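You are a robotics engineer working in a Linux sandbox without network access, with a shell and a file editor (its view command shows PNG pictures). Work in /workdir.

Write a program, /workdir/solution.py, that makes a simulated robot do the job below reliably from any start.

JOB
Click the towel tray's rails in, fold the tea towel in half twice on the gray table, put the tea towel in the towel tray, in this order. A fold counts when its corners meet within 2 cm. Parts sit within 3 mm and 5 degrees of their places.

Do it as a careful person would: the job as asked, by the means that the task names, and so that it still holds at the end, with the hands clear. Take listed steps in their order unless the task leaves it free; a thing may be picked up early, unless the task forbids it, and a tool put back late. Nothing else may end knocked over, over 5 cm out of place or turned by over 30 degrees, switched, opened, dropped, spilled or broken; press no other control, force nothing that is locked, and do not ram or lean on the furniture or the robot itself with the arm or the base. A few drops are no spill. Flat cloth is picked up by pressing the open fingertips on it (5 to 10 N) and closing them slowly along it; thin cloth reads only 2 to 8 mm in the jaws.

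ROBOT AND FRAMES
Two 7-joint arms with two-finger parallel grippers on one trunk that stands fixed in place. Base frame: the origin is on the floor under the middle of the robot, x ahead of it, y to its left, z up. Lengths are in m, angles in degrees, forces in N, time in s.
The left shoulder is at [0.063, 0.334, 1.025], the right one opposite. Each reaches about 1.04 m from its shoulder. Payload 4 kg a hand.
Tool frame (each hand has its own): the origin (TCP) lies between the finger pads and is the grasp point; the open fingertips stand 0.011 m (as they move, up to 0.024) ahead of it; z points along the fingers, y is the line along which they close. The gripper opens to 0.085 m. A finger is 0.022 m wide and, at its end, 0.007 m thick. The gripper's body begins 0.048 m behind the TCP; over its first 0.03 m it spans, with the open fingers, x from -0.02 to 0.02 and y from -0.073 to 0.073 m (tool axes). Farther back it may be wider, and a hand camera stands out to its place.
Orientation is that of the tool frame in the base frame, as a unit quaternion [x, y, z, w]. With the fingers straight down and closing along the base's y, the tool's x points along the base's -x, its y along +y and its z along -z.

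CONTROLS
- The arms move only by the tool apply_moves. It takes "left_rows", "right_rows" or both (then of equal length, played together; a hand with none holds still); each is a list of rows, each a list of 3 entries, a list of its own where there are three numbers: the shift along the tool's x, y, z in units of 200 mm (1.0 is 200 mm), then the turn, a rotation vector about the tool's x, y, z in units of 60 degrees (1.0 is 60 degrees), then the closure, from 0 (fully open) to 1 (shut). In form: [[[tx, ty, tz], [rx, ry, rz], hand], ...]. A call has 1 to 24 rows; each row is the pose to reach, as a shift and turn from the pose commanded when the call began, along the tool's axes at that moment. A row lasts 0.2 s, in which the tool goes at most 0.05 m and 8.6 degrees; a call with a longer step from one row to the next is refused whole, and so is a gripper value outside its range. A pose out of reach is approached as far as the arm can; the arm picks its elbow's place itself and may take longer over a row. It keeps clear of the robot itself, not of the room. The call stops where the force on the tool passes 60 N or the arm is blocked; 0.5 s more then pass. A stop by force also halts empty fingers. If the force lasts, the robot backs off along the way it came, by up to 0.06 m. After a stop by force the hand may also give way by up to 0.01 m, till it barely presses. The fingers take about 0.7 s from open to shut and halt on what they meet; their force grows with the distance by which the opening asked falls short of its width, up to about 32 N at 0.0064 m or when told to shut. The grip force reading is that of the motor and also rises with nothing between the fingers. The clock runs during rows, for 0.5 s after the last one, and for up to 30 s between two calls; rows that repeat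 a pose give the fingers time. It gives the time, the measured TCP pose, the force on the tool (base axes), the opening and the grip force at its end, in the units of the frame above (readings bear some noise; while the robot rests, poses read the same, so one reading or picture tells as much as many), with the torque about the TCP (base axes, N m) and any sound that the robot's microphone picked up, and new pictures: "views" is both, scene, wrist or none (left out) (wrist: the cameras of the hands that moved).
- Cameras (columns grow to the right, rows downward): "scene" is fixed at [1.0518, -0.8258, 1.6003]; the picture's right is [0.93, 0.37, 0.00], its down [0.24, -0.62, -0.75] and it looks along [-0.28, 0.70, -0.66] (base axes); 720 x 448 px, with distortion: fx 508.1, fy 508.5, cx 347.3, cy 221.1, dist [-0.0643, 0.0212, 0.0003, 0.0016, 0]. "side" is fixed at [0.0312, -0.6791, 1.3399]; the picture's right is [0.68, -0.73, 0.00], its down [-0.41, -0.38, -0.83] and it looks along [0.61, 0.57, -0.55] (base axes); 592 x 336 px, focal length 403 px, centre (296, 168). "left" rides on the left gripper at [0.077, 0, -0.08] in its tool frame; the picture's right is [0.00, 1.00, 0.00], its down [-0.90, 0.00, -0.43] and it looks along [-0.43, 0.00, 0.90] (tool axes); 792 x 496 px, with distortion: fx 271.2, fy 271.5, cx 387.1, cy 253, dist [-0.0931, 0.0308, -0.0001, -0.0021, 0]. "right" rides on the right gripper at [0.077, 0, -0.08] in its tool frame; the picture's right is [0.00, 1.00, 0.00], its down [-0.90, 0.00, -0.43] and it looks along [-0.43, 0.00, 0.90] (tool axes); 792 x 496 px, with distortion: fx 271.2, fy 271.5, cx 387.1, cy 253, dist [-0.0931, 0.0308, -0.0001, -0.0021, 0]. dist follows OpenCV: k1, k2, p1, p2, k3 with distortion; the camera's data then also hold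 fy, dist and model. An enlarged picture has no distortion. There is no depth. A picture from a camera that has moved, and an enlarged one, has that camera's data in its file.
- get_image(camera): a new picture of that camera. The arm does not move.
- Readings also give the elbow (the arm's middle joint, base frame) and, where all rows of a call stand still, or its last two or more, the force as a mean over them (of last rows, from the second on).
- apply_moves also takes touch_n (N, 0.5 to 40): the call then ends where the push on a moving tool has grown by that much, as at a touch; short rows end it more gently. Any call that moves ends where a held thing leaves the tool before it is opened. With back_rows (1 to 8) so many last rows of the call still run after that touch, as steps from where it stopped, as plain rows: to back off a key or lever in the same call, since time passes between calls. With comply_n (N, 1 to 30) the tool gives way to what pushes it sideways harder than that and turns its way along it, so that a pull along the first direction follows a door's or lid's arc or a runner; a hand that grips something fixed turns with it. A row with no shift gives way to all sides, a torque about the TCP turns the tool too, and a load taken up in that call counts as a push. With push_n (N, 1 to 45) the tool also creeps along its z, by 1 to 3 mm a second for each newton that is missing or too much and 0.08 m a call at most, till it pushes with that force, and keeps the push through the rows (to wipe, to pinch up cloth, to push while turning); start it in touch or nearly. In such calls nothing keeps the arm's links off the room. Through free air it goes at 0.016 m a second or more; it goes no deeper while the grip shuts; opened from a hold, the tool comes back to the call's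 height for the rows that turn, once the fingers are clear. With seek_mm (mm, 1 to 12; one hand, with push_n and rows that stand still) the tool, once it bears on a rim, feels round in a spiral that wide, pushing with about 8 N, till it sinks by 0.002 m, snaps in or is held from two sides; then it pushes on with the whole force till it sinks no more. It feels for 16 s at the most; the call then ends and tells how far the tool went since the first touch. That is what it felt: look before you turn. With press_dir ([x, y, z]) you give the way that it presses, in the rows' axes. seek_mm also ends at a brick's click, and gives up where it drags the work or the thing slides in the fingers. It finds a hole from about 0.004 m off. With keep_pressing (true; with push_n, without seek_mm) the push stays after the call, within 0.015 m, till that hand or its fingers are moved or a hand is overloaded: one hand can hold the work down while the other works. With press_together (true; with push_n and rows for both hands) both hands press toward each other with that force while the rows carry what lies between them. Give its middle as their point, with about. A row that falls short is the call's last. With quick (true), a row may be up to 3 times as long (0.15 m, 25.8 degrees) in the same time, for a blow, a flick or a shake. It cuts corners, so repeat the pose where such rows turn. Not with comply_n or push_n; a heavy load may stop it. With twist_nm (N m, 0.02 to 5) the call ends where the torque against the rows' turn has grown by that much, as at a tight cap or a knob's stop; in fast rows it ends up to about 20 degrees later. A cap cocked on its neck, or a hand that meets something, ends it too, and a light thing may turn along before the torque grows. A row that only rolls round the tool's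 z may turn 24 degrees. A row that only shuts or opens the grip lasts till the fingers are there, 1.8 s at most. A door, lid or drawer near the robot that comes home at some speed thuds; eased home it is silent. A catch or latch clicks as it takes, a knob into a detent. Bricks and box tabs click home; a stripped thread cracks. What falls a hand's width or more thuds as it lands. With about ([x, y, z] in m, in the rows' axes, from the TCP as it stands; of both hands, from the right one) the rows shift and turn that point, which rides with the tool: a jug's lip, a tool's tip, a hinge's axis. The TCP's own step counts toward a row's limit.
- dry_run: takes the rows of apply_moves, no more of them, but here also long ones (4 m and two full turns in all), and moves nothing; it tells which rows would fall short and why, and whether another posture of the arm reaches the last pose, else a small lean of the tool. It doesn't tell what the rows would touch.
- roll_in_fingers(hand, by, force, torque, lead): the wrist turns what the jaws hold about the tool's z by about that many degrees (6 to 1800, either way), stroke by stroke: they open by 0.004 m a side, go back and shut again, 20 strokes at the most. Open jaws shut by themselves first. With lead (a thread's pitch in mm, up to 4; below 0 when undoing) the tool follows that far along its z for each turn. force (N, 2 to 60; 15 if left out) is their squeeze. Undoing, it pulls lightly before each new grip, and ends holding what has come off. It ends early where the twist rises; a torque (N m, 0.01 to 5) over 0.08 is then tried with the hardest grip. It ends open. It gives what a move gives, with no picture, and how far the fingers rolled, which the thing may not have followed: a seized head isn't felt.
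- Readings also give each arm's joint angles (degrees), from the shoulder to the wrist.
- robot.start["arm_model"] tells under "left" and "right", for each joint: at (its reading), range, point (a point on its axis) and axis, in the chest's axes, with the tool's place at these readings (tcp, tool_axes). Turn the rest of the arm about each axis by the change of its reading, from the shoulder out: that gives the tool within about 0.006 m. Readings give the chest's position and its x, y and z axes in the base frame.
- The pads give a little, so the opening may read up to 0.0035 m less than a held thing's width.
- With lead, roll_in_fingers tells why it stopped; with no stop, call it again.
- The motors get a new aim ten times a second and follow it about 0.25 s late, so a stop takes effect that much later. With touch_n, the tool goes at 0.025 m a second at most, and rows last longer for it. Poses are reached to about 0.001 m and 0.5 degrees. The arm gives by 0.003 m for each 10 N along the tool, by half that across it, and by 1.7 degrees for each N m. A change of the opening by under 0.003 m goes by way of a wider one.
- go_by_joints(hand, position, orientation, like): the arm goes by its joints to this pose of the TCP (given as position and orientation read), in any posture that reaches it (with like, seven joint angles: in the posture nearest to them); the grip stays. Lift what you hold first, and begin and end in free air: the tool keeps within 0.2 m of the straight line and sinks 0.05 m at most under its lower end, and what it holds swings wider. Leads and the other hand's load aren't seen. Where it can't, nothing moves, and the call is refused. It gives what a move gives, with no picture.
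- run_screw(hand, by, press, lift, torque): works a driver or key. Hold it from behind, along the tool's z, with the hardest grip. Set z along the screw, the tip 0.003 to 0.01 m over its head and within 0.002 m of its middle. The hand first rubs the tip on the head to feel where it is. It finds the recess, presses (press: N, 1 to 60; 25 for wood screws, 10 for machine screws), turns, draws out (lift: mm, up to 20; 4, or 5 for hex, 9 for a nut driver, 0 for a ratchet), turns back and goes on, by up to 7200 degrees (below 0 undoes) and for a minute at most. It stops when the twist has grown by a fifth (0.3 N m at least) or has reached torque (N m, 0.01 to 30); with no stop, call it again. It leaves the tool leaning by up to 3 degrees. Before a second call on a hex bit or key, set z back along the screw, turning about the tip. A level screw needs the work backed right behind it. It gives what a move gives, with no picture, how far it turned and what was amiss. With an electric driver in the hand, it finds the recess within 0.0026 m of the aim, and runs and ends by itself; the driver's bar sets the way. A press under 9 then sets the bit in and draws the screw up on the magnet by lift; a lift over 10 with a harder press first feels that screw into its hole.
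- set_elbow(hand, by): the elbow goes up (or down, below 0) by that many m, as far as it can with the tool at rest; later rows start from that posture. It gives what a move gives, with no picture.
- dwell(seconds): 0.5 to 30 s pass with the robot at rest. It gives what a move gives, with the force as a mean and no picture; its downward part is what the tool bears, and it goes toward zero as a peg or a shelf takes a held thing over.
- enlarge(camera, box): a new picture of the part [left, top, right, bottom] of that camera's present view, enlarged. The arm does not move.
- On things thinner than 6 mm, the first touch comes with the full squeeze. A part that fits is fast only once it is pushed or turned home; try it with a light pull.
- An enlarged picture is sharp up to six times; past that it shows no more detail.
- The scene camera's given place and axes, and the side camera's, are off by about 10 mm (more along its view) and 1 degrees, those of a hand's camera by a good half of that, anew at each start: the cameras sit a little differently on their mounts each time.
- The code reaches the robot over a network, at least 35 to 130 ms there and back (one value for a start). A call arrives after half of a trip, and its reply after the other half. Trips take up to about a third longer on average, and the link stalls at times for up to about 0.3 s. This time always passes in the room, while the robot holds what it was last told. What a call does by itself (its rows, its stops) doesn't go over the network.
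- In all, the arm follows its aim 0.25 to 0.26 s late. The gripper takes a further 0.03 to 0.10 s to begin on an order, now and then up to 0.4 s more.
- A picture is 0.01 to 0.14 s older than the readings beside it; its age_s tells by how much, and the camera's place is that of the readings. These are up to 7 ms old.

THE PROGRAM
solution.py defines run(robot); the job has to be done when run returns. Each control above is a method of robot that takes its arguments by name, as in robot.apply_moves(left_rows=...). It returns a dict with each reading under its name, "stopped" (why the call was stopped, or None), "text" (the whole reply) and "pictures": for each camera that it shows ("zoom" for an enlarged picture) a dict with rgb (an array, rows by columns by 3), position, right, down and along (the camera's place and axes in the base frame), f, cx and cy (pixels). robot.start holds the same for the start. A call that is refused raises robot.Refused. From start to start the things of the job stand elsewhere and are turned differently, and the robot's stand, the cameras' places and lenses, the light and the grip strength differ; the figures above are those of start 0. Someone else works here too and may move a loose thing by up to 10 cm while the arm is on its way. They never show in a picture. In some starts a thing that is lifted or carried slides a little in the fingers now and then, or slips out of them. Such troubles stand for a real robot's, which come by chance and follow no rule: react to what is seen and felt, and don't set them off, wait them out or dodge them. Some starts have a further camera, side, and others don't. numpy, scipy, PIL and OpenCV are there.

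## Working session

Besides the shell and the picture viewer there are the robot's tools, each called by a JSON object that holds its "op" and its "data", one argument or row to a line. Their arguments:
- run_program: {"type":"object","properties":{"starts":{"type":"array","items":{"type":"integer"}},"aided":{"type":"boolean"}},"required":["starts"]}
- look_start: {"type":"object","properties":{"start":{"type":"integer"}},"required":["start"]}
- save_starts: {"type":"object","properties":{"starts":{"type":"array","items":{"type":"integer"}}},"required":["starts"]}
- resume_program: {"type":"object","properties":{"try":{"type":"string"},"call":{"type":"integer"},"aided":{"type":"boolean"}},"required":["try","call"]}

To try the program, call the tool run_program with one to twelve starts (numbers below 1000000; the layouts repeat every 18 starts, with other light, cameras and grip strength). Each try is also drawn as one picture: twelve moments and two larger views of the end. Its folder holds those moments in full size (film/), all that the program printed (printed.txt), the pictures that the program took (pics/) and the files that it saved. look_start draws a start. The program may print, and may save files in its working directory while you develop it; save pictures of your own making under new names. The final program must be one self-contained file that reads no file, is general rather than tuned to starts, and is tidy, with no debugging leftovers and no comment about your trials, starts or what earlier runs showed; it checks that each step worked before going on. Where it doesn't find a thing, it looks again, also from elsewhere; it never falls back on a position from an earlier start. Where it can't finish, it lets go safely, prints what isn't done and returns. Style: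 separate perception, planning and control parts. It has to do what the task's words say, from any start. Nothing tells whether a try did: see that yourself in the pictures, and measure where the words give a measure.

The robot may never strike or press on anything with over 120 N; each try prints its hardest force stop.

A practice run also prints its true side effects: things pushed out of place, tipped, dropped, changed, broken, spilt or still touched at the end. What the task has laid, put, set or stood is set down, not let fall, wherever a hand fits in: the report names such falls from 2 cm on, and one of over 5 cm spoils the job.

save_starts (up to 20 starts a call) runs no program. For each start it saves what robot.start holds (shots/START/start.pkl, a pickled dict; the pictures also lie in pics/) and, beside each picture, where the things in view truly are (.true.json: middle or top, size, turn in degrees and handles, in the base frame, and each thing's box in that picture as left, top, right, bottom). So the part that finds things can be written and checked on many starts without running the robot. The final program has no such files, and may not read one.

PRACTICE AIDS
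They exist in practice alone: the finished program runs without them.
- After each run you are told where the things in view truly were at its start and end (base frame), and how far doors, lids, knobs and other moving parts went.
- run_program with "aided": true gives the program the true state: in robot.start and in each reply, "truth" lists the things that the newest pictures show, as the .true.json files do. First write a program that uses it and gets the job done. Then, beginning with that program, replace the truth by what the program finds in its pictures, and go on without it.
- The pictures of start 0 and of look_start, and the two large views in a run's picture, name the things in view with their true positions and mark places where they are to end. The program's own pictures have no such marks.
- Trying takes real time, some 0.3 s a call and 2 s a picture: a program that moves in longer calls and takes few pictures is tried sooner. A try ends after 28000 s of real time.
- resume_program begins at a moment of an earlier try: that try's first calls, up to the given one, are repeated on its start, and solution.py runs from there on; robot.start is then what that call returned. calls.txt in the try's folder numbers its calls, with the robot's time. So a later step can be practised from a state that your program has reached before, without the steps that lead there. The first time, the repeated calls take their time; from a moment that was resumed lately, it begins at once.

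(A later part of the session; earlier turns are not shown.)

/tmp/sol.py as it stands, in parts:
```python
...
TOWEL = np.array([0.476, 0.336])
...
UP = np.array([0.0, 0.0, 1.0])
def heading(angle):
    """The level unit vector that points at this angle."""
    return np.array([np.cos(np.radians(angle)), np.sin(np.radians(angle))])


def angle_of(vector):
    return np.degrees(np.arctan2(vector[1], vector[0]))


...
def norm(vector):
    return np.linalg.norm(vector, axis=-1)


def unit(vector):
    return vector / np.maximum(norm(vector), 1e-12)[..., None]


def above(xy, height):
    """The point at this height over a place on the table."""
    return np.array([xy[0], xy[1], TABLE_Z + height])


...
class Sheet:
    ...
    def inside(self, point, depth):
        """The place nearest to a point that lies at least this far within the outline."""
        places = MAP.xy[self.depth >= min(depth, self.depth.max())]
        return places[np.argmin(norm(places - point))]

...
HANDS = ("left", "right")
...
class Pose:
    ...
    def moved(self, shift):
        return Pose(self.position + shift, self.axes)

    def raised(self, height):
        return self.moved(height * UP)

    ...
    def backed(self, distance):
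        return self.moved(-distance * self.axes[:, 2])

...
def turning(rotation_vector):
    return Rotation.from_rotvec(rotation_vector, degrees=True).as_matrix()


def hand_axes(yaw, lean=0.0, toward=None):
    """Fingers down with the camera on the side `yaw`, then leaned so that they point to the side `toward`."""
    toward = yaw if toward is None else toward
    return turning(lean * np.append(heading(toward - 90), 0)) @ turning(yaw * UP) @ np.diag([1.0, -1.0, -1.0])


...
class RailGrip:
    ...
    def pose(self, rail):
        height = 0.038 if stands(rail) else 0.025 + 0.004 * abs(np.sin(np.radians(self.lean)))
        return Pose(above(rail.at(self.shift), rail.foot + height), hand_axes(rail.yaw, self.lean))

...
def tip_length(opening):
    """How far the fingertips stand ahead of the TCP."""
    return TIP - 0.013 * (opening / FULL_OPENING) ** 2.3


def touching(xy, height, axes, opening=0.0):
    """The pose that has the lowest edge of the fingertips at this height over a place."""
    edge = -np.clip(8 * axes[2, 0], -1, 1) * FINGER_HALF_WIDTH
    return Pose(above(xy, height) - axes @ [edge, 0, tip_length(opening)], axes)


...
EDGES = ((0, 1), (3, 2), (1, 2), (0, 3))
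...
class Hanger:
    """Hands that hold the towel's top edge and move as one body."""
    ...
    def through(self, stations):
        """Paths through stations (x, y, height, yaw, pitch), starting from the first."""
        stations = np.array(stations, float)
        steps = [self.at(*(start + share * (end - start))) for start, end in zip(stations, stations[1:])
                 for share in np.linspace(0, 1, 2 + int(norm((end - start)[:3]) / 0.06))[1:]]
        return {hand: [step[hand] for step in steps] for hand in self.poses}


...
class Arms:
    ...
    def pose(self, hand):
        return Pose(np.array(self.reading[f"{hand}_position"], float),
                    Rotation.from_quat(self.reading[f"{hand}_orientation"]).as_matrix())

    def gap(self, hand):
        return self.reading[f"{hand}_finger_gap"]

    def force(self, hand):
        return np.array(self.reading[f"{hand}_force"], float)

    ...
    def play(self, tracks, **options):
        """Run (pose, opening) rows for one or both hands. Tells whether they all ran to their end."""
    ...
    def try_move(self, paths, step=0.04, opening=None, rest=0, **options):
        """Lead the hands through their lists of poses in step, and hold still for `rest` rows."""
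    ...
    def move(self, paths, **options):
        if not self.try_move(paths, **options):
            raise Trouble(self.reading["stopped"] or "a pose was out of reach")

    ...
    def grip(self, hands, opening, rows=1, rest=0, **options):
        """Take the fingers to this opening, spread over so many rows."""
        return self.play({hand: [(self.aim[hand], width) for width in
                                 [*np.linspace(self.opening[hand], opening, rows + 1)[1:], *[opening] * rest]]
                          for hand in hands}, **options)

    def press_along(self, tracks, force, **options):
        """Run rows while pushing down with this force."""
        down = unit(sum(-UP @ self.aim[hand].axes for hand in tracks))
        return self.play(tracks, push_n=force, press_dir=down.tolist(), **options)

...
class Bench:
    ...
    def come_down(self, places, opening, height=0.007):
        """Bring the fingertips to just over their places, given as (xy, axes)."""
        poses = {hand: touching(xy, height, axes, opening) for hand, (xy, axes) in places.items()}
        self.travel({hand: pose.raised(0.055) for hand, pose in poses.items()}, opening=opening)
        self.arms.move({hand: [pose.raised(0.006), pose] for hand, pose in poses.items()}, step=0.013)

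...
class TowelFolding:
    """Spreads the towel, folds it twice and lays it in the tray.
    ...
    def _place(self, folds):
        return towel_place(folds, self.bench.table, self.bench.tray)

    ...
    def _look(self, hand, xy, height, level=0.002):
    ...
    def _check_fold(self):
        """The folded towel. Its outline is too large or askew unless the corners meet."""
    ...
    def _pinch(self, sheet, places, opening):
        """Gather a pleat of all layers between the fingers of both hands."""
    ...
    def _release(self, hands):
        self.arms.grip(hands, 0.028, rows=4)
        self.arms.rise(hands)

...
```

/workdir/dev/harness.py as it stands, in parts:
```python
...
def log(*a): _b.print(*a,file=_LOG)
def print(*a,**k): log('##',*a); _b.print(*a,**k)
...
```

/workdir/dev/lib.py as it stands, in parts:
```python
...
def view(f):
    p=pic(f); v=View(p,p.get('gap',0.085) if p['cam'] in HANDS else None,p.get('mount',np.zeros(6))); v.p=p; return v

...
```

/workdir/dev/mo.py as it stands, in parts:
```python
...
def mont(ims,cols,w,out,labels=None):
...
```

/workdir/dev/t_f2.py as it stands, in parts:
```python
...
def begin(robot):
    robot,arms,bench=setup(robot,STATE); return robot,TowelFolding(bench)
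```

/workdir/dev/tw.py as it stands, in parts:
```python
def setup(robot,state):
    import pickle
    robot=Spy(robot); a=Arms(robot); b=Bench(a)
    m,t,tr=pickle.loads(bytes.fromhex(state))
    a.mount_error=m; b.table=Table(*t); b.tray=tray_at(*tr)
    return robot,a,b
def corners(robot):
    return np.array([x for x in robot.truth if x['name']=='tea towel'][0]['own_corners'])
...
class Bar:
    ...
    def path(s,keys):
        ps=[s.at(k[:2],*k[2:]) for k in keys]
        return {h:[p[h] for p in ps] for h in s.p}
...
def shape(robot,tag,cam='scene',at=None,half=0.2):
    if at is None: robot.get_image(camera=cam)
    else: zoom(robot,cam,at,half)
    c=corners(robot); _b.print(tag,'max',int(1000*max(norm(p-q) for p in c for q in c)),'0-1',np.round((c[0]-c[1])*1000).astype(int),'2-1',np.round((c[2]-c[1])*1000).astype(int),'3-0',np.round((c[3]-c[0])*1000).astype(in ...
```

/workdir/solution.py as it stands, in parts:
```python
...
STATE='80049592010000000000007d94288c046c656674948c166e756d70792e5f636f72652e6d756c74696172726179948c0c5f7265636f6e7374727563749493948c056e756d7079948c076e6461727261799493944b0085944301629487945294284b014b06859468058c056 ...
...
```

{"op": "resume_program", "data": {
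  "try": "038_start7",
  "call": 323,
  "aided": true
}}

```text
start 7: the program ran to its end; ended at 696 s after 19 calls; force stops 0; side effects: none; picture: runs/047_start7/film.png
truly, at the start (base frame, m): long rail middle [0.692, 0.395, 0.757], turned -78.0 degrees; long rail middle [0.662, 0.258, 0.757], turned -89.0 degrees; short rail middle [0.65, 0.322, 0.757], turned -174.0 degrees; short rail middle [0.76, -0.23, 0.757], turned 174.0 degrees; tea towel middle [0.745, 0.052, 0.76], its own corners [[0.643, 0.146, 0.741], [0.667, -0.015, 0.741], [0.865, -0.029, 0.741], [0.807, 0.194, 0.741]], 25% lying open; gray table top [0.845, -0.075, 0.74], turned -90.0 degrees; towel tray top [0.71, -0.45, 0.749], turned -90.0 degrees; door lever middle [0.339, 0.522, 1.021], turned to -0.0 degrees (shut 0.0, open 40.0); towel tray middle [0.71, -0.45, 0.747], turned -90.0 degrees
truly, at the end (base frame, m): long rail middle [0.709, -0.323, 0.766], turned -90.0 degrees; long rail middle [0.709, -0.573, 0.766], turned -90.0 degrees; short rail middle [0.859, -0.447, 0.766], turned -90.0 degrees; short rail middle [0.559, -0.448, 0.766], turned 90.0 degrees; tea towel middle [0.63, 0.115, 0.744], its own corners [[0.739, 0.046, 0.741], [0.741, 0.031, 0.744], [0.743, 0.031, 0.743], [0.75, 0.048, 0.741]], 25% lying open; gray table top [0.845, -0.075, 0.74], turned -90.0 degrees; towel tray top [0.709, -0.448, 0.749], turned -90.0 degrees; towel tray middle [0.709, -0.448, 0.747], turned -90.0 degrees; towel tray leaflet middle [1.03, 0.039, 0.873], turned -83.0 degrees
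truly, parts that move: door lever turns from 0 (shut) to 40 (open) degrees: -0 at the start, -0 to -0 on the way, -0 at the end
pinch gaps [0.0055, 0.007]
hang max 28 0-1 [-15   9 -23] 2-1 [ 3  3 -6] 3-0 [8 3 2] gaps [0.0052, 0.005]
laid max 19 0-1 [-2 15 -3] 2-1 [ 2  0 -1] 3-0 [11  2  0] gaps [0.0282, 0.0283]
```

```bash
cd /workdir && ./last 4 480 4; ./lg 047_start7 "t=" 150 | sed 's/\[.hardest.*//' | sed -n 3,8p
```

```text
4 t=662/7  L [0.6933,0.0758,0.7571] F[-0.7,-0.1,-0.3] g0.0853 | R [0.5539,0.0746,0.7617] F[0.2,0.3,-0.4] g0.0852 
7 t=672/47 {'push_n': 6} L [0.6886,0.0738,0.7663] F[0.1,-1.5,6.5] g0.0055 | R [0.5495,0.0761,0.7631] F[1.9,1.2,7.7] g0.007 
9 t=680/83  L [0.7906,0.1752,0.9868] F[-0.2,0.0,-0.4] g0.0052 | R [0.7622,0.0439,0.9821] F[-0.2,1.5,-0.6] g0.005 
10 t=682/88  L [0.8001,0.1824,0.9848] F[0.4,-0.6,-0.5] g0.0052 | R [0.7981,0.045,0.9818] F[0.8,0.2,-1.3] g0.005 
13 t=687/110  L [0.5652,0.1817,0.789] F[-0.3,-0.1,-0.1] g0.0052 | R [0.5625,0.0444,0.7833] F[0.0,-0.2,0.1] g0.005 
14 t=688/114  L [0.5466,0.1818,0.7717] F[0.7,-0.3,2.5] g0.0052 | R [0.5446,0.0457,0.7693] F[0.5,0.5,2.2] g0.005 
```

View /workdir/v/m.png

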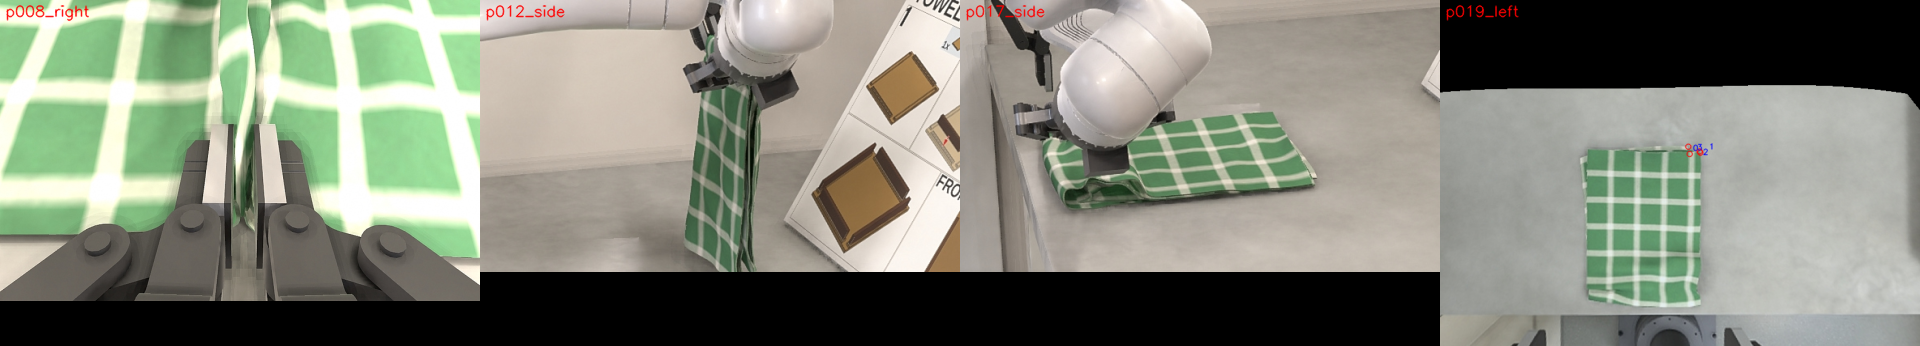

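```bash
cd /workdir && cat > dev/mirror.py <<'E'
import sys,re,ast,numpy as np
for r in sys.argv[1:]:
    L=open(f'/workdir/runs/{r}/log.txt').read().split('\n')
    k=max(i for i,l in enumerate(L) if 'push_n' in l and ' | R' in l and '5.5' not in l[:40])
    P=[np.array(ast.literal_eval(x)) for x in re.findall(r'[LR] (\[[^]]*\])',L[k])]
    cs=[(i,np.array(ast.literal_eval(re.search(r'towel (\[\[.*\]\]) open',l)[1]))[:,:2]) for i,l in enumerate(L) if ' towel [[' in l]
    u=(P[0]-P[1])[:2]; u/=np.linalg.norm(u); n=np.array([-u[1],u[0]])
    for tag,c in (('before',[c for i,c in cs if i<k][-1]),('after',[c for i,c in cs if i>k][0])):
        print(r,tag,'line %.1f'%np.degrees(u[1]),'len',np.round((c-P[1][:2])@n*1000),'side',np.round((c-P[1][:2])@u*1000))
E
python dev/mirror.py 046_start7 047_start7
```

```text
046_start7 before line -0.9 len [ 246. -230. -236.  238.] side [-13.  -6.  -1. -10.]
046_start7 after line -0.9 len [ 209. -186. -191.  201.] side [ -8. -11.  -7.  -4.]
047_start7 before line -0.9 len [ 246. -230. -236.  238.] side [-6.  1.  6. -2.]
047_start7 after line -0.9 len [ 209. -189. -194.  202.] side [-6. -9. -5. -2.]
```

```bash
cd /workdir && (cat dev/t_f2.py; cat <<'E'
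def run(robot):
    robot,t=begin(robot); arms=t.arms; t.folds=1; op=0.085
    sheet=t._check_fold()
    near, far = (sheet.inside(sheet.corners[list(pair)].mean(axis=0), 0.002) for pair in EDGES[:2])
    near=near+[0,-0.006]; far=far+[0,-0.006]
    line = unit(far - near)
    hanger = t._pinch(sheet, {"left": (far - 0.014 * line, hand_axes(angle_of(line))),"right": (near + 0.014 * line, hand_axes(angle_of(line), 60))}, op)
    top=(*hanger.middle[:2], 0.245, hanger.yaw, 0)
    arms.move(hanger.through([(*hanger.middle[:2], 0.002, hanger.yaw, 0),top]), step=0.022, rest=3)
    shape(robot,'lifted',cam='left')
    hang=(0.68,0.12,0.245,90,0)
    arms.move(hanger.through([top,hang]), step=0.022, rest=3)
    shape(robot,'turned',cam='left')
    P=dict(arms.aim)
    def jig(v,n=4):
        arms.play({h:[(P[h].moved(np.array(v)*s),0) for s in [1,1,-1,-1]*n+[0]*5] for h in HANDS})
    for d in (0.004,0.004):
        P={h:P[h].moved([0,d/2*s,0]) for h,s in zip(HANDS,(1,-1))}
        arms.move({h:[P[h]] for h in HANDS},rest=3); shape(robot,'apart',cam='left'); _b.print(arms.force('left'))
    jig([0,0.012,0]); shape(robot,'jig y',cam='left')
    jig([0.015,0,0]); shape(robot,'jig x',cam='left')
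    P={h:P[h].moved([0,-0.012*s,0]) for h,s in zip(HANDS,(1,-1))}
    arms.move({h:[P[h]] for h in HANDS},rest=3); shape(robot,'slack',cam='left')
E
) | ./mkt 038_start7
```

```text
(no output)
```

{"op": "resume_program", "data": {
  "try": "038_start7",
  "call": 323,
  "aided": true
}}

```text
start 7: the program ran to its end; ended at 692 s after 21 calls; force stops 0; side effects: tea towel is still touched; picture: runs/048_start7/film.png
truly, at the start (base frame, m): long rail middle [0.692, 0.395, 0.757], turned -78.0 degrees; long rail middle [0.662, 0.258, 0.757], turned -89.0 degrees; short rail middle [0.65, 0.322, 0.757], turned -174.0 degrees; short rail middle [0.76, -0.23, 0.757], turned 174.0 degrees; tea towel middle [0.745, 0.052, 0.76], its own corners [[0.643, 0.146, 0.741], [0.667, -0.015, 0.741], [0.865, -0.029, 0.741], [0.807, 0.194, 0.741]], 25% lying open; gray table top [0.845, -0.075, 0.74], turned -90.0 degrees; towel tray top [0.71, -0.45, 0.749], turned -90.0 degrees; door lever middle [0.339, 0.522, 1.021], turned to -0.0 degrees (shut 0.0, open 40.0); towel tray middle [0.71, -0.45, 0.747], turned -90.0 degrees
truly, at the end (base frame, m): long rail middle [0.709, -0.323, 0.766], turned -90.0 degrees; long rail middle [0.709, -0.573, 0.766], turned -90.0 degrees; short rail middle [0.859, -0.447, 0.766], turned -90.0 degrees; short rail middle [0.559, -0.448, 0.766], turned 90.0 degrees; tea towel middle [0.679, 0.13, 0.888], its own corners [[0.663, 0.035, 0.779], [0.692, 0.047, 0.793], [0.704, 0.131, 0.746], [0.676, 0.107, 0.751]], 7% lying open; gray table top [0.845, -0.075, 0.74], turned -90.0 degrees; towel tray top [0.709, -0.448, 0.749], turned -90.0 degrees; towel tray leaflet middle [1.03, 0.039, 0.873],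 turned -83.0 degrees
truly, parts that move: door lever turns from 0 (shut) to 40 (open) degrees: -0 at the start, -0 to -0 on the way, -0 at the end
lifted max 27 0-1 [ -3  13 -15] 2-1 [ 17  -6 -16] 3-0 [ 12 -12   0] gaps [0.0075, 0.0102]
turned max 74 0-1 [-23  -3 -15] 2-1 [  6  61 -41] 3-0 [  5  51 -23] gaps [0.0052, 0.0031]
apart max 74 0-1 [-19  -3 -15] 2-1 [  7  62 -41] 3-0 [  1  52 -23] gaps [0.0052, 0.0031]
[ 0.6 -2.5  0.6]
apart max 77 0-1 [-18  -4 -14] 2-1 [  7  64 -41] 3-0 [  0  57 -24] gaps [0.0052, 0.0031]
[ 0.8 -2.7 -0.3]
jig y max 89 0-1 [-22  -4 -14] 2-1 [  5  76 -43] 3-0 [  5  63 -25] gaps [0.0052, 0.0031]
jig x max 97 0-1 [-21  -5 -14] 2-1 [  8  83 -45] 3-0 [ 12  67 -25] gaps [0.0052, 0.0031]
slack max 109 0-1 [-30 -12 -15] 2-1 [ 12  84 -48] 3-0 [ 15  72 -28] gaps [0.0052, 0.0031]
```

```bash
cd /workdir && ./last 4 480 7
```

```text
(no output)
```

View /workdir/v/m.png

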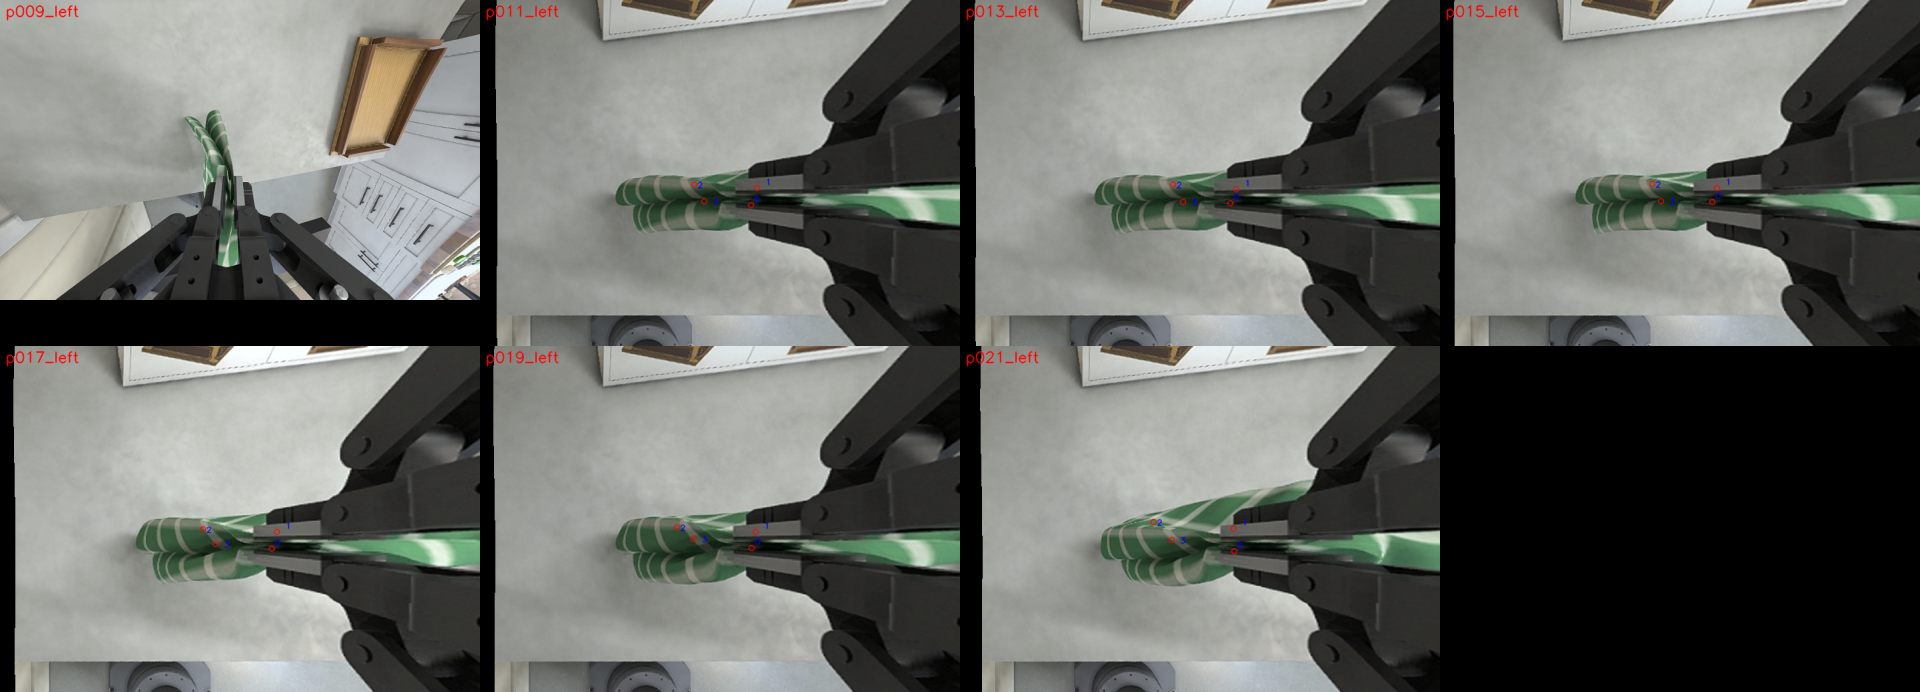

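```bash
cd /workdir && ./lg 048_start7 "push_n" 150; cat > dev/t_f2.py <<'E'
def regrip(t,h,depth,op=0.026):
    arms=t.arms; p=arms.aim[h]
    arms.play({h:[(p,w) for w in np.linspace(0.008,op,3)]+[(p.raised(-depth*s),op) for s in (0,0.33,0.67,1,1)]+[(p.raised(-depth),w) for w in np.linspace(op,0,5)]})
def fold2(robot,t,inset=0.016,lean=55,op=0.07,bias=(0,0),far_in=0.016,pitch=0,x0=0.30,lift=0.02,pics=True):
    arms=t.arms; t.folds=1
    sheet=t._check_fold(); c=sheet.corners
    line=heading(angle_of(c[0]-c[1])-90); mid=c[:2].mean(0)
    near=sheet.inside(mid,0.002); near=mid+line*((near-mid)@line)
    far=sheet.inside(mid+0.17*line,0.002); far=mid+line*((far-mid)@line)
    near=near+[0,bias[0]]; far=far+[0,bias[1]]
    line = unit(far - near)
    hanger = t._pinch(sheet, {"left": (far - far_in * line, hand_axes(angle_of(line))),"right": (near + inset * line, hand_axes(angle_of(line), lean))}, op)
    def snap(tag,h):
        _b.print(tag,[arms.gap(h) for h in HANDS])
        if pics: robot.enlarge(camera=h,box=[267,200,507,430])
    snap('pinch','right')
    arms.move(hanger.through([(*hanger.middle[:2], 0.002, hanger.yaw, 0),(*hanger.middle[:2], 0.002+lift, hanger.yaw, 0)]), step=0.01)
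    snap('lift','left')
    for h in ('right','left'):
        regrip(t,h,lift-0.003); snap('regrip',h)
        for _ in range(2):
            if arms.gap(h)>0.0046: regrip(t,h,0); snap('again',h)
    hanger=Hanger(dict(arms.aim),hanger.middle+0.003*UP,hanger.yaw)
    drop=TOWEL[0]/2-op/2-lift+0.02; x,y=t.bench.table.front+x0,0.12; hang=(x, y, drop + 0.015, 90, 0); t.folds=2
    arms.move(hanger.through([(*hanger.middle[:2], 0.002, hanger.yaw, 0),(*hanger.middle[:2], drop + 0.025, hanger.yaw, 0), hang]), step=0.022, rest=3)
    shape(robot,'hang',cam='left')
    arms.move(hanger.through([hang, (x - 0.075, y, drop - 0.022, 90, 0),(x - drop - 0.05, y, 0.008, 90, pitch)]), step=0.015)
    t._release(HANDS)
    shape(robot,'laid',cam='right')
    return t._look("left", t._place(2) + [0.02, 0], 0.33)
def begin(robot):
    robot,arms,bench=setup(robot,STATE); return robot,TowelFolding(bench)
E
(cat dev/t_f2.py; echo "def run(robot): fold2(*begin(robot),bias=(-0.006,-0.006))") | ./mkt 038_start7
```

```text
7 t=667/23 {'push_n': 6} L [0.6894,0.0747,0.7662] F[-0.4,0.2,6.1] g0.0081 | R [0.5492,0.0764,0.7629] F[0.3,0.2,7.9] g0.0102 ['hardest press of base,tr
```

{"op": "resume_program", "data": {
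  "try": "038_start7",
  "call": 323,
  "aided": true
}}

```text
start 7: the program ran to its end; ended at 738 s after 30 calls; force stops 0; side effects: none; picture: runs/049_start7/film.png
truly, at the start (base frame, m): long rail middle [0.692, 0.395, 0.757], turned -78.0 degrees; long rail middle [0.662, 0.258, 0.757], turned -89.0 degrees; short rail middle [0.65, 0.322, 0.757], turned -174.0 degrees; short rail middle [0.76, -0.23, 0.757], turned 174.0 degrees; tea towel middle [0.745, 0.052, 0.76], its own corners [[0.643, 0.146, 0.741], [0.667, -0.015, 0.741], [0.865, -0.029, 0.741], [0.807, 0.194, 0.741]], 25% lying open; gray table top [0.845, -0.075, 0.74], turned -90.0 degrees; towel tray top [0.71, -0.45, 0.749], turned -90.0 degrees; door lever middle [0.339, 0.522, 1.021], turned to -0.0 degrees (shut 0.0, open 40.0); towel tray middle [0.71, -0.45, 0.747], turned -90.0 degrees
truly, at the end (base frame, m): long rail middle [0.709, -0.323, 0.766], turned -90.0 degrees; long rail middle [0.709, -0.573, 0.766], turned -90.0 degrees; short rail middle [0.859, -0.447, 0.766], turned -90.0 degrees; short rail middle [0.559, -0.448, 0.766], turned 90.0 degrees; tea towel middle [0.618, 0.116, 0.744], its own corners [[0.736, 0.047, 0.741], [0.716, 0.02, 0.742], [0.729, 0.026, 0.742], [0.738, 0.055, 0.742]], 27% lying open; gray table top [0.845, -0.075, 0.74], turned -90.0 degrees; towel tray top [0.709, -0.448, 0.749], turned -90.0 degrees; towel tray middle [0.709, -0.448, 0.747], turned -90.0 degrees; towel tray leaflet middle [1.03, 0.039, 0.873], turned -83.0 degrees
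truly, parts that move: door lever turns from 0 (shut) to 40 (open) degrees: -0 at the start, -0 to -0 on the way, -0 at the end
pinch [0.0062, 0.0073]
lift [0.0062, 0.0042]
regrip [0.0062, 0.0078]
again [0.0062, 0.0043]
regrip [0.0071, 0.0043]
again [0.0073, 0.0043]
again [0.004, 0.0043]
hang max 53 0-1 [-15  33 -34] 2-1 [ -5  12 -17] 3-0 [6 9 2] gaps [0.004, 0.0043]
laid max 41 0-1 [20 27 -1] 2-1 [13  6  0] 3-0 [2 8 1] gaps [0.0282, 0.0284]
```

```bash
cd /workdir && ./last 5 380 10
```

```text
(no output)
```

View /workdir/v/m.png

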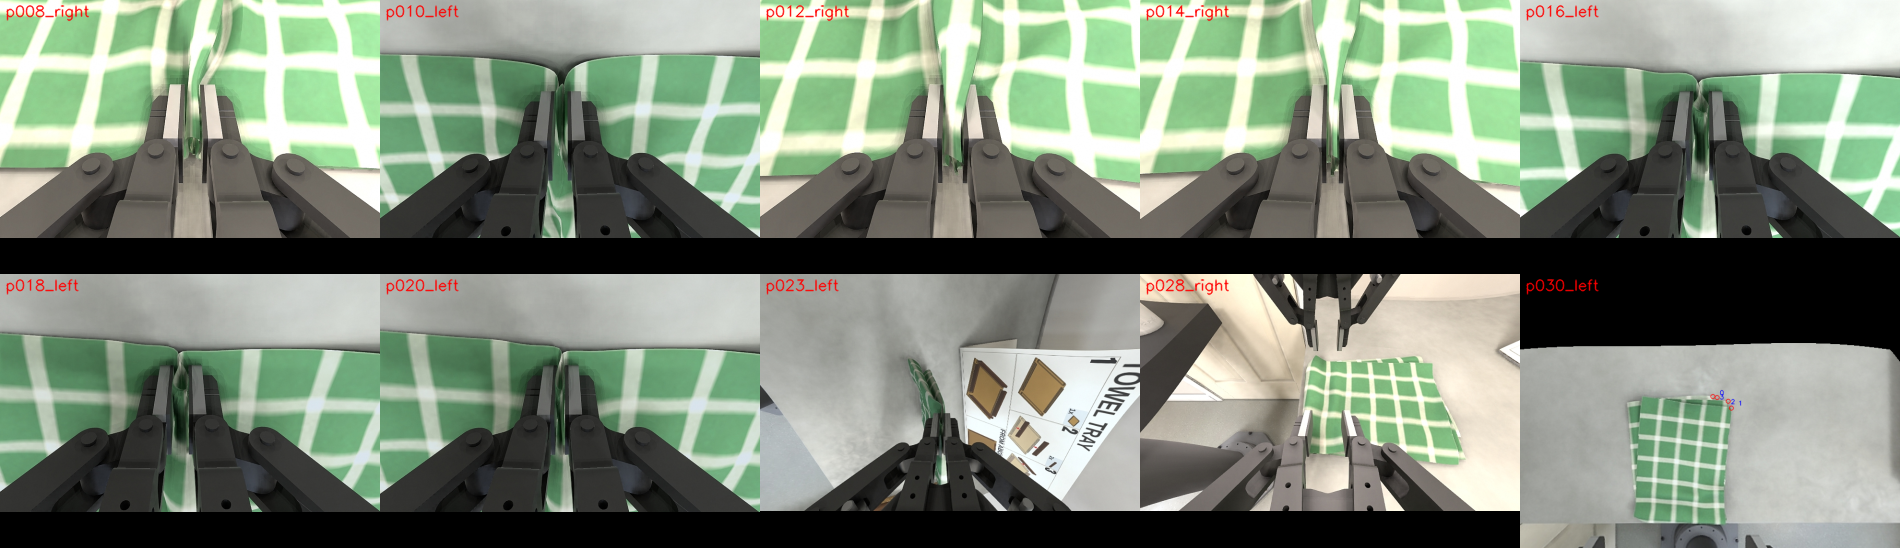

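```bash
cd /workdir && (cat dev/t_f2.py; cat <<'E'
def run(robot):
    robot,t=begin(robot); arms,bench=t.arms,t.bench; t.folds=1; op=0.06
    for bias in (-0.009,-0.006,-0.003,0,0.003,-0.012,-0.006):
        sheet=t._check_fold(); c=sheet.corners
        line=heading(angle_of(c[0]-c[1])-90); mid=c[:2].mean(0)+[0,bias]
        near,far=(mid+line*((sheet.inside(mid+d*line,0.002)-mid)@line) for d in (0,0.17))
        pl={"left": (far - 0.016 * line, hand_axes(angle_of(line))),"right": (near + 0.016 * line, hand_axes(angle_of(line), 40))}
        bench.come_down(pl,op,0.005)
        def shut(ws,hs=HANDS):
            arms.press_along({h:[(arms.aim[h].backed(tip_length(w)-tip_length(max(arms.opening[h],0))),w) for w in ws] for h in hs},6)
        out=[]
        def G(tag): out.append('%s %.1f/%.1f'%(tag,*[1000*arms.gap(h) for h in HANDS])); return max(arms.gap(h) for h in HANDS)>0.0047
        shut([op]*5+list(np.linspace(op,0,10))+[0])
        def wig(axis,ang):
            arms.play({h:[(Pose(above(pl[h][0],0.002)+R@(arms.aim[h].position-above(pl[h][0],0.002)),R@arms.aim[h].axes),0) for s in (.33,.67,1,.67,.33,0,-.33,-.67,-1,-.67,-.33,0) for R in [turning(np.array(axis)*ang*s)]] for h in HANDS})
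        if G('pinch'):
            shut([0.018,0.018,0.018,0,0])
            if G('chew'):
                wig([0,0,1],15)
                if G('yaw'):
                    wig([1,0,0],15); G('roll')
        shut(list(np.linspace(0.01,op,8))+[op])
        arms.try_move({h:[arms.aim[h].raised(0.04)] for h in HANDS},step=0.02)
        k=corners(robot); _b.print(bias,*out,'pairs',np.round((k[0]-k[3])*1000),np.round((k[1]-k[2])*1000))
E
) | ./mkt 038_start7
```

```text
(no output)
```

{"op": "resume_program", "data": {
  "try": "038_start7",
  "call": 323,
  "aided": true
}}

```text
start 7: the program crashed; ended at 685 s after 12 calls; force stops 0; side effects: none; picture: runs/050_start7/film.png
truly, at the start (base frame, m): long rail middle [0.692, 0.395, 0.757], turned -78.0 degrees; long rail middle [0.662, 0.258, 0.757], turned -89.0 degrees; short rail middle [0.65, 0.322, 0.757], turned -174.0 degrees; short rail middle [0.76, -0.23, 0.757], turned 174.0 degrees; tea towel middle [0.745, 0.052, 0.76], its own corners [[0.643, 0.146, 0.741], [0.667, -0.015, 0.741], [0.865, -0.029, 0.741], [0.807, 0.194, 0.741]], 25% lying open; gray table top [0.845, -0.075, 0.74], turned -90.0 degrees; towel tray top [0.71, -0.45, 0.749], turned -90.0 degrees; door lever middle [0.339, 0.522, 1.021], turned to -0.0 degrees (shut 0.0, open 40.0); towel tray middle [0.71, -0.45, 0.747], turned -90.0 degrees
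truly, at the end (base frame, m): long rail middle [0.709, -0.323, 0.766], turned -90.0 degrees; long rail middle [0.709, -0.573, 0.766], turned -90.0 degrees; short rail middle [0.859, -0.447, 0.766], turned -90.0 degrees; short rail middle [0.559, -0.448, 0.766], turned 90.0 degrees; tea towel middle [0.626, 0.074, 0.744], its own corners [[0.548, 0.296, 0.743], [0.551, -0.147, 0.741], [0.555, -0.153, 0.741], [0.554, 0.29, 0.741]], 47% lying open; gray table top [0.845, -0.075, 0.74], turned -90.0 degrees; towel tray top [0.709, -0.448, 0.749], turned -90.0 degrees; towel tray middle [0.709, -0.448, 0.747], turned -90.0 degrees
truly, parts that move: door lever turns from 0 (shut) to 40 (open) degrees: -0 at the start, -0 to -0 on the way, -0 at the end
-0.009 pinch 4.2/11.1 chew 2.9/11.1 yaw 2.9/11.1 roll 2.9/10.8 pairs [-3.  8.  2.] [-5.  6.  0.]
Traceback (most recent call last):
  File "solution.py", line 1963, in run
    sheet=t._check_fold(); c=sheet.corners
  File "solution.py", line 1666, in _check_fold
    raise Trouble("the corners of a fold do not meet")
<run_path>.Trouble: the corners of a fold do not meet
```

```bash
cd /workdir && ./last 4 450 8
```

```text
(no output)
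```

View /workdir/v/m.png

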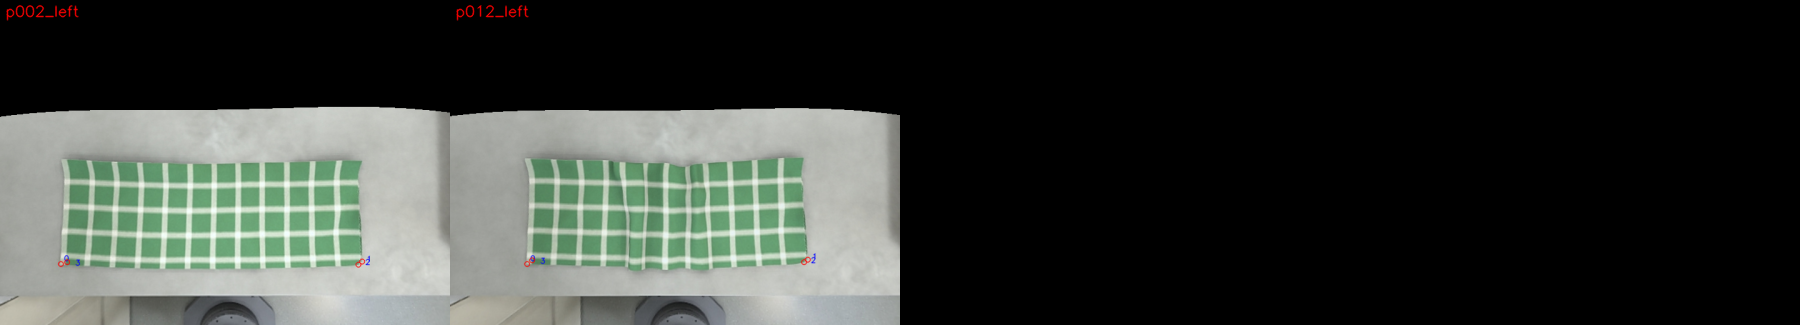

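```bash
cd /workdir && cat > dev/t_one.py <<'E'
def begin(robot):
    robot,arms,bench=setup(robot,STATE); return robot,TowelFolding(bench)
def gather(t,pl,ops,n=6):
    arms=t.arms
    for i,op in enumerate(ops):
        if i:
            arms.move({h:[touching(xy,0.008,ax)] for h,(xy,ax) in pl.items()},rest=1)
            arms.play({h:[(touching(xy,0.008,ax,w),w) for w in np.linspace(0.01,op,4)]+[(touching(xy,0.004,ax,op),op)] for h,(xy,ax) in pl.items()})
        else: t.bench.come_down(pl,op,0.005)
        arms.press_along({h:[(arms.aim[h].backed(tip_length(w)-tip_length(op)),w) for w in [op]*4+list(np.linspace(op,0,2+int(op/0.008)))+[0]] for h in pl},n)
        _b.print('gather',op,[arms.gap(h) for h in pl])
        for h in pl: arms.robot.enlarge(camera=h,box=[237,200,537,440])
def one(robot,t,h='left',ops=(0.08,0.045),at=0.08,bias=0,pitch=45,end=0.03):
    arms=t.arms; t.folds=1
    sheet=t._check_fold(); c=sheet.corners
    yaw=angle_of(c[0]-c[1])-90; p=c[:2].mean(0)+[0,bias]+at*heading(yaw)
    gather(t,{h:(p,hand_axes(yaw))},ops)
    hanger=Hanger({h:arms.pose(h)},above(p,0.003),yaw)
    drop=TOWEL[0]/2-sum(ops)/2+0.02; x,y=0.84,0.1; hang=(x,y,drop+0.015,90,20); t.folds=2
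    arms.move(hanger.through([(*p,0.003,yaw,0),(*p,drop+0.035,yaw,0)]),step=0.022,rest=2)
    shape(robot,'lifted',cam='side',at=above(p,0.12),half=0.22)
    arms.move(hanger.through([(*p,drop+0.035,yaw,0),hang]),step=0.022,rest=3)
    shape(robot,'hang',cam='side',at=above((x,y),0.12),half=0.22)
    arms.move(hanger.through([hang,(x-0.075,y,drop-0.022,90,25),(x-drop-0.06,y,end,90,pitch)]),step=0.015)
    shape(robot,'down',cam='side',at=above((0.68,y),0.02),half=0.22)
    arms.grip([h],0.024,rows=3); arms.move({h:[arms.aim[h].backed(0.07)]},step=0.012)
    sheet=t._look("left", np.array([0.68,y]), 0.33)
    shape(robot,'laid',cam='side',at=above((0.66,y),0.02),half=0.2)
E
(cat dev/t_one.py; echo "def run(robot): one(*begin(robot))") | ./mkt 038_start7
```

```text
(no output)
```

{"op": "resume_program", "data": {
  "try": "038_start7",
  "call": 323,
  "aided": true
}}

```text
start 7: the program ran to its end; ended at 697 s after 22 calls; force stops 0; side effects: none; picture: runs/051_start7/film.png
truly, at the start (base frame, m): long rail middle [0.692, 0.395, 0.757], turned -78.0 degrees; long rail middle [0.662, 0.258, 0.757], turned -89.0 degrees; short rail middle [0.65, 0.322, 0.757], turned -174.0 degrees; short rail middle [0.76, -0.23, 0.757], turned 174.0 degrees; tea towel middle [0.745, 0.052, 0.76], its own corners [[0.643, 0.146, 0.741], [0.667, -0.015, 0.741], [0.865, -0.029, 0.741], [0.807, 0.194, 0.741]], 25% lying open; gray table top [0.845, -0.075, 0.74], turned -90.0 degrees; towel tray top [0.71, -0.45, 0.749], turned -90.0 degrees; door lever middle [0.339, 0.522, 1.021], turned to -0.0 degrees (shut 0.0, open 40.0); towel tray middle [0.71, -0.45, 0.747], turned -90.0 degrees
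truly, at the end (base frame, m): long rail middle [0.709, -0.323, 0.766], turned -90.0 degrees; long rail middle [0.709, -0.573, 0.766], turned -90.0 degrees; short rail middle [0.859, -0.447, 0.766], turned -90.0 degrees; short rail middle [0.559, -0.448, 0.766], turned 90.0 degrees; tea towel middle [0.656, 0.101, 0.745], its own corners [[0.764, 0.015, 0.741], [0.777, 0.031, 0.747], [0.776, 0.028, 0.745], [0.768, 0.029, 0.743]], 26% lying open; gray table top [0.845, -0.075, 0.74], turned -90.0 degrees; towel tray top [0.709, -0.448, 0.749], turned -90.0 degrees; towel tray middle [0.709, -0.448, 0.747], turned -90.0 degrees; towel tray leaflet middle [1.03, 0.039, 0.873], turned -83.0 degrees
truly, parts that move: door lever turns from 0 (shut) to 40 (open) degrees: -0 at the start, -0 to -0 on the way, -0 at the end
gather 0.08 [0.0078]
gather 0.045 [0.004]
lifted max 39 0-1 [-22  33   4] 2-1 [-7 11  2] 3-0 [ 11 -14   3] gaps [0.004, 0.0852]
hang max 33 0-1 [-33   0  -5] 2-1 [-4 -4 -1] 3-0 [18  2  7] gaps [0.004, 0.0852]
down max 21 0-1 [-14 -16  -5] 2-1 [-1 -3 -1] 3-0 [ 5 14  2] gaps [0.004, 0.0852]
laid max 21 0-1 [-13 -16  -6] 2-1 [-1 -3 -2] 3-0 [ 4 14  2] gaps [0.0853, 0.0852]
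```

```bash
cd /workdir && ./last 4 480 7
```

```text
(no output)
```

View /workdir/v/m.png

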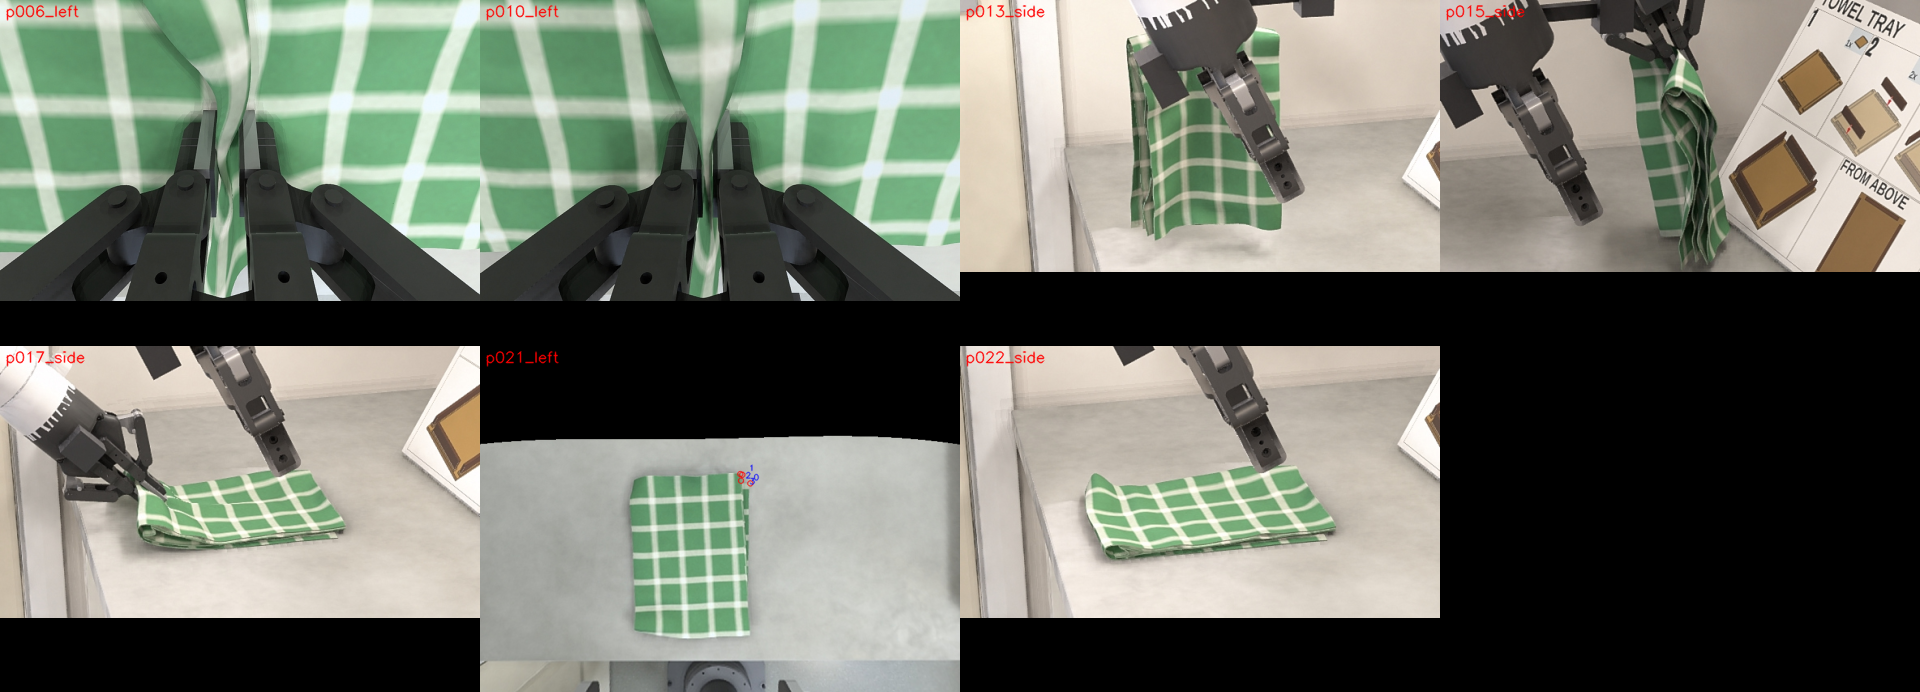

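```bash
cd /workdir && cat dev/lib.py | head -50; cat mont.py; cat > ends <<'E'
#!/usr/bin/env python
# ends K COLS WIDTH RUN... : the K-th last picture of each run
import sys; sys.path.insert(0,'/workdir/dev')
from lib import *
ims=[];names=[]
for r in sys.argv[4:]:
    r=r.split('/')[-1]
    for k in sys.argv[1].split(','):
        f=sorted(glob.glob(f'/workdir/runs/{r}/p*.pkl'),key=lambda f:int(f.split('/p')[-1].split('_')[0]))[-int(k)]
        ims.append(view(f).p['rgb'][:,120:670,::-1].copy()); names.append(r+' '+f.split('/')[-1][:-4])
mo.mont(ims,int(sys.argv[2]),int(sys.argv[3]),'/workdir/v/m.png',names)
E
chmod +x ends; ./ends 1 4 480 038_start2 038_start7 038_start8 038_start15; ./tws 038_start2 038_start7 038_start8 038_start15 | grep f2
```

```text
import sys,pickle,glob,os,time,importlib
src=''.join(open(f).read() for f in sorted(glob.glob('/workdir/src/*.py')))
open('/tmp/sol.py','w').write(src); sys.path[:0]=['/tmp','/workdir/dev']
from sol import *
import sol, mo
np.set_printoptions(precision=3,suppress=True,linewidth=200)
def pic(f):
    p=pickle.load(open(f,'rb'))
    if p['rgb'].ndim<3: p['rgb']=cv2.imdecode(p['rgb'],1)[:,:,::-1].copy()
    return p
def view(f):
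    p=pic(f); v=View(p,p.get('gap',0.085) if p['cam'] in HANDS else None,p.get('mount',np.zeros(6))); v.p=p; return v

def truth_towel(v):
    for x in v.p.get('truth') or []:
        if x['name']=='tea towel': return x
def ortho(v,x0=0.45,x1=0.97,y0=-0.3,y1=0.42,cell=0.001,h=0.002,mark=True):
    X,Y=np.meshgrid(np.arange(x1,x0,-cell),np.arange(y1,y0,-cell),indexing='ij')
    px,seen=v.project(np.dstack([X,Y,np.full_like(X,TABLE_Z+h)]))
    im=cv2.remap(v.p['rgb'][:,:,::-1],px,None,cv2.INTER_CUBIC)*seen[...,None].astype(np.uint8)
    im=np.ascontiguousarray(im)
    t=truth_towel(v)
    if t and mark:
        for i,c in enumerate(t['own_corners']):
            c=np.array(c); c=v.origin+(c-v.origin)*(TABLE_Z+h-v.origin[2])/(c[2]-v.origin[2])
            p=(int(round((y1-c[1])/cell)),int(round((x1-c[0])/cell))); cv2.circle(im,p,4,(0,0,255),1,cv2.LINE_AA); cv2.putText(im,str(i),(p[0]+5+8*(i%2),p[1]-5+10*(i//2)),0,0.4,(255,0,0),1,cv2.LINE_AA)
    return im
import pickle,cv2,numpy as np
for part in range(3):
    ims=[]
    for s in range(part*6,part*6+6):
        d=pickle.load(open(f'shots/{s}/start.pkl','rb'))
        im=d['pictures']['scene']['rgb'][:,:,::-1].copy()
        print(s,im.shape,list(d['pictures']))
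        im=cv2.resize(im,(720,448))
        cv2.putText(im,str(s),(10,30),0,1,(0,0,255),2)
        ims.append(im)
    cv2.imwrite(f'v/m{part}.png',np.vstack([np.hstack(ims[i:i+2]) for i in (0,2,4)]))
  p404 f2 [0.172 0.173 0.24  0.246 0.287 0.309] rag 0.011 gap 35 [[-19,-11],[0,0],[10,9],[7,12]] 
  p414 f2 [0.173 0.176 0.243 0.25  0.288 0.315] rag 0.013 gap 35 [[-19,-11],[0,0],[10,9],[7,12]] 
  p429 f2 [0.162 0.176 0.238 0.241 0.288 0.298] rag 0.007 gap 27 [[-17,-16],[0,0],[5,1],[2,4]]  
  p336 f2 [0.166 0.178 0.238 0.237 0.285 0.3  ] rag 0.022 gap 60 [[-19,-10],[0,0],[21,36],[-11,1]] 
  p346 f2 [0.164 0.189 0.234 0.231 0.276 0.307] rag 0.026 gap 58 [[-17,-10],[0,0],[21,35],[-11,0]] 
  p361 f2 [0.156 0.172 0.224 0.234 0.267 0.295] rag 0.027 gap 41 [[-10,-2],[0,0],[25,20],[-13,4]]  
  p367 f2 [0.159 0.177 0.236 0.243 0.279 0.305] rag 0.019 gap 48 [[-23,-10],[0,0],[16,16],[13,23]] 
  p377 f2 [0.161 0.178 0.238 0.244 0.279 0.309] rag 0.019 gap 49 [[-22,-11],[0,0],[17,16],[14,23]] 
  p392 f2 [0.167 0.168 0.232 0.2   0.245 0.298] rag 0.023 gap 34 [[-12,2],[0,0],[14,7],[15,24]]  
  p511 f2 [0.166 0.183 0.245 0.243 0.291 0.308] rag 0.008 gap 21 [[-16,-14],[0,0],[-1,0],[-10,-5]] 
  p521 f2 [0.167 0.181 0.247 0.246 0.292 0.311] rag 0.010 gap 21 [[-16,-14],[0,0],[0,0],[-10,-5]] 
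  p535 f2 [0.163 0.164 0.236 0.205 0.258 0.289] rag 0.016 gap 11 [[-9,5],[0,0],[-2,-4],[-6,6]]  
```

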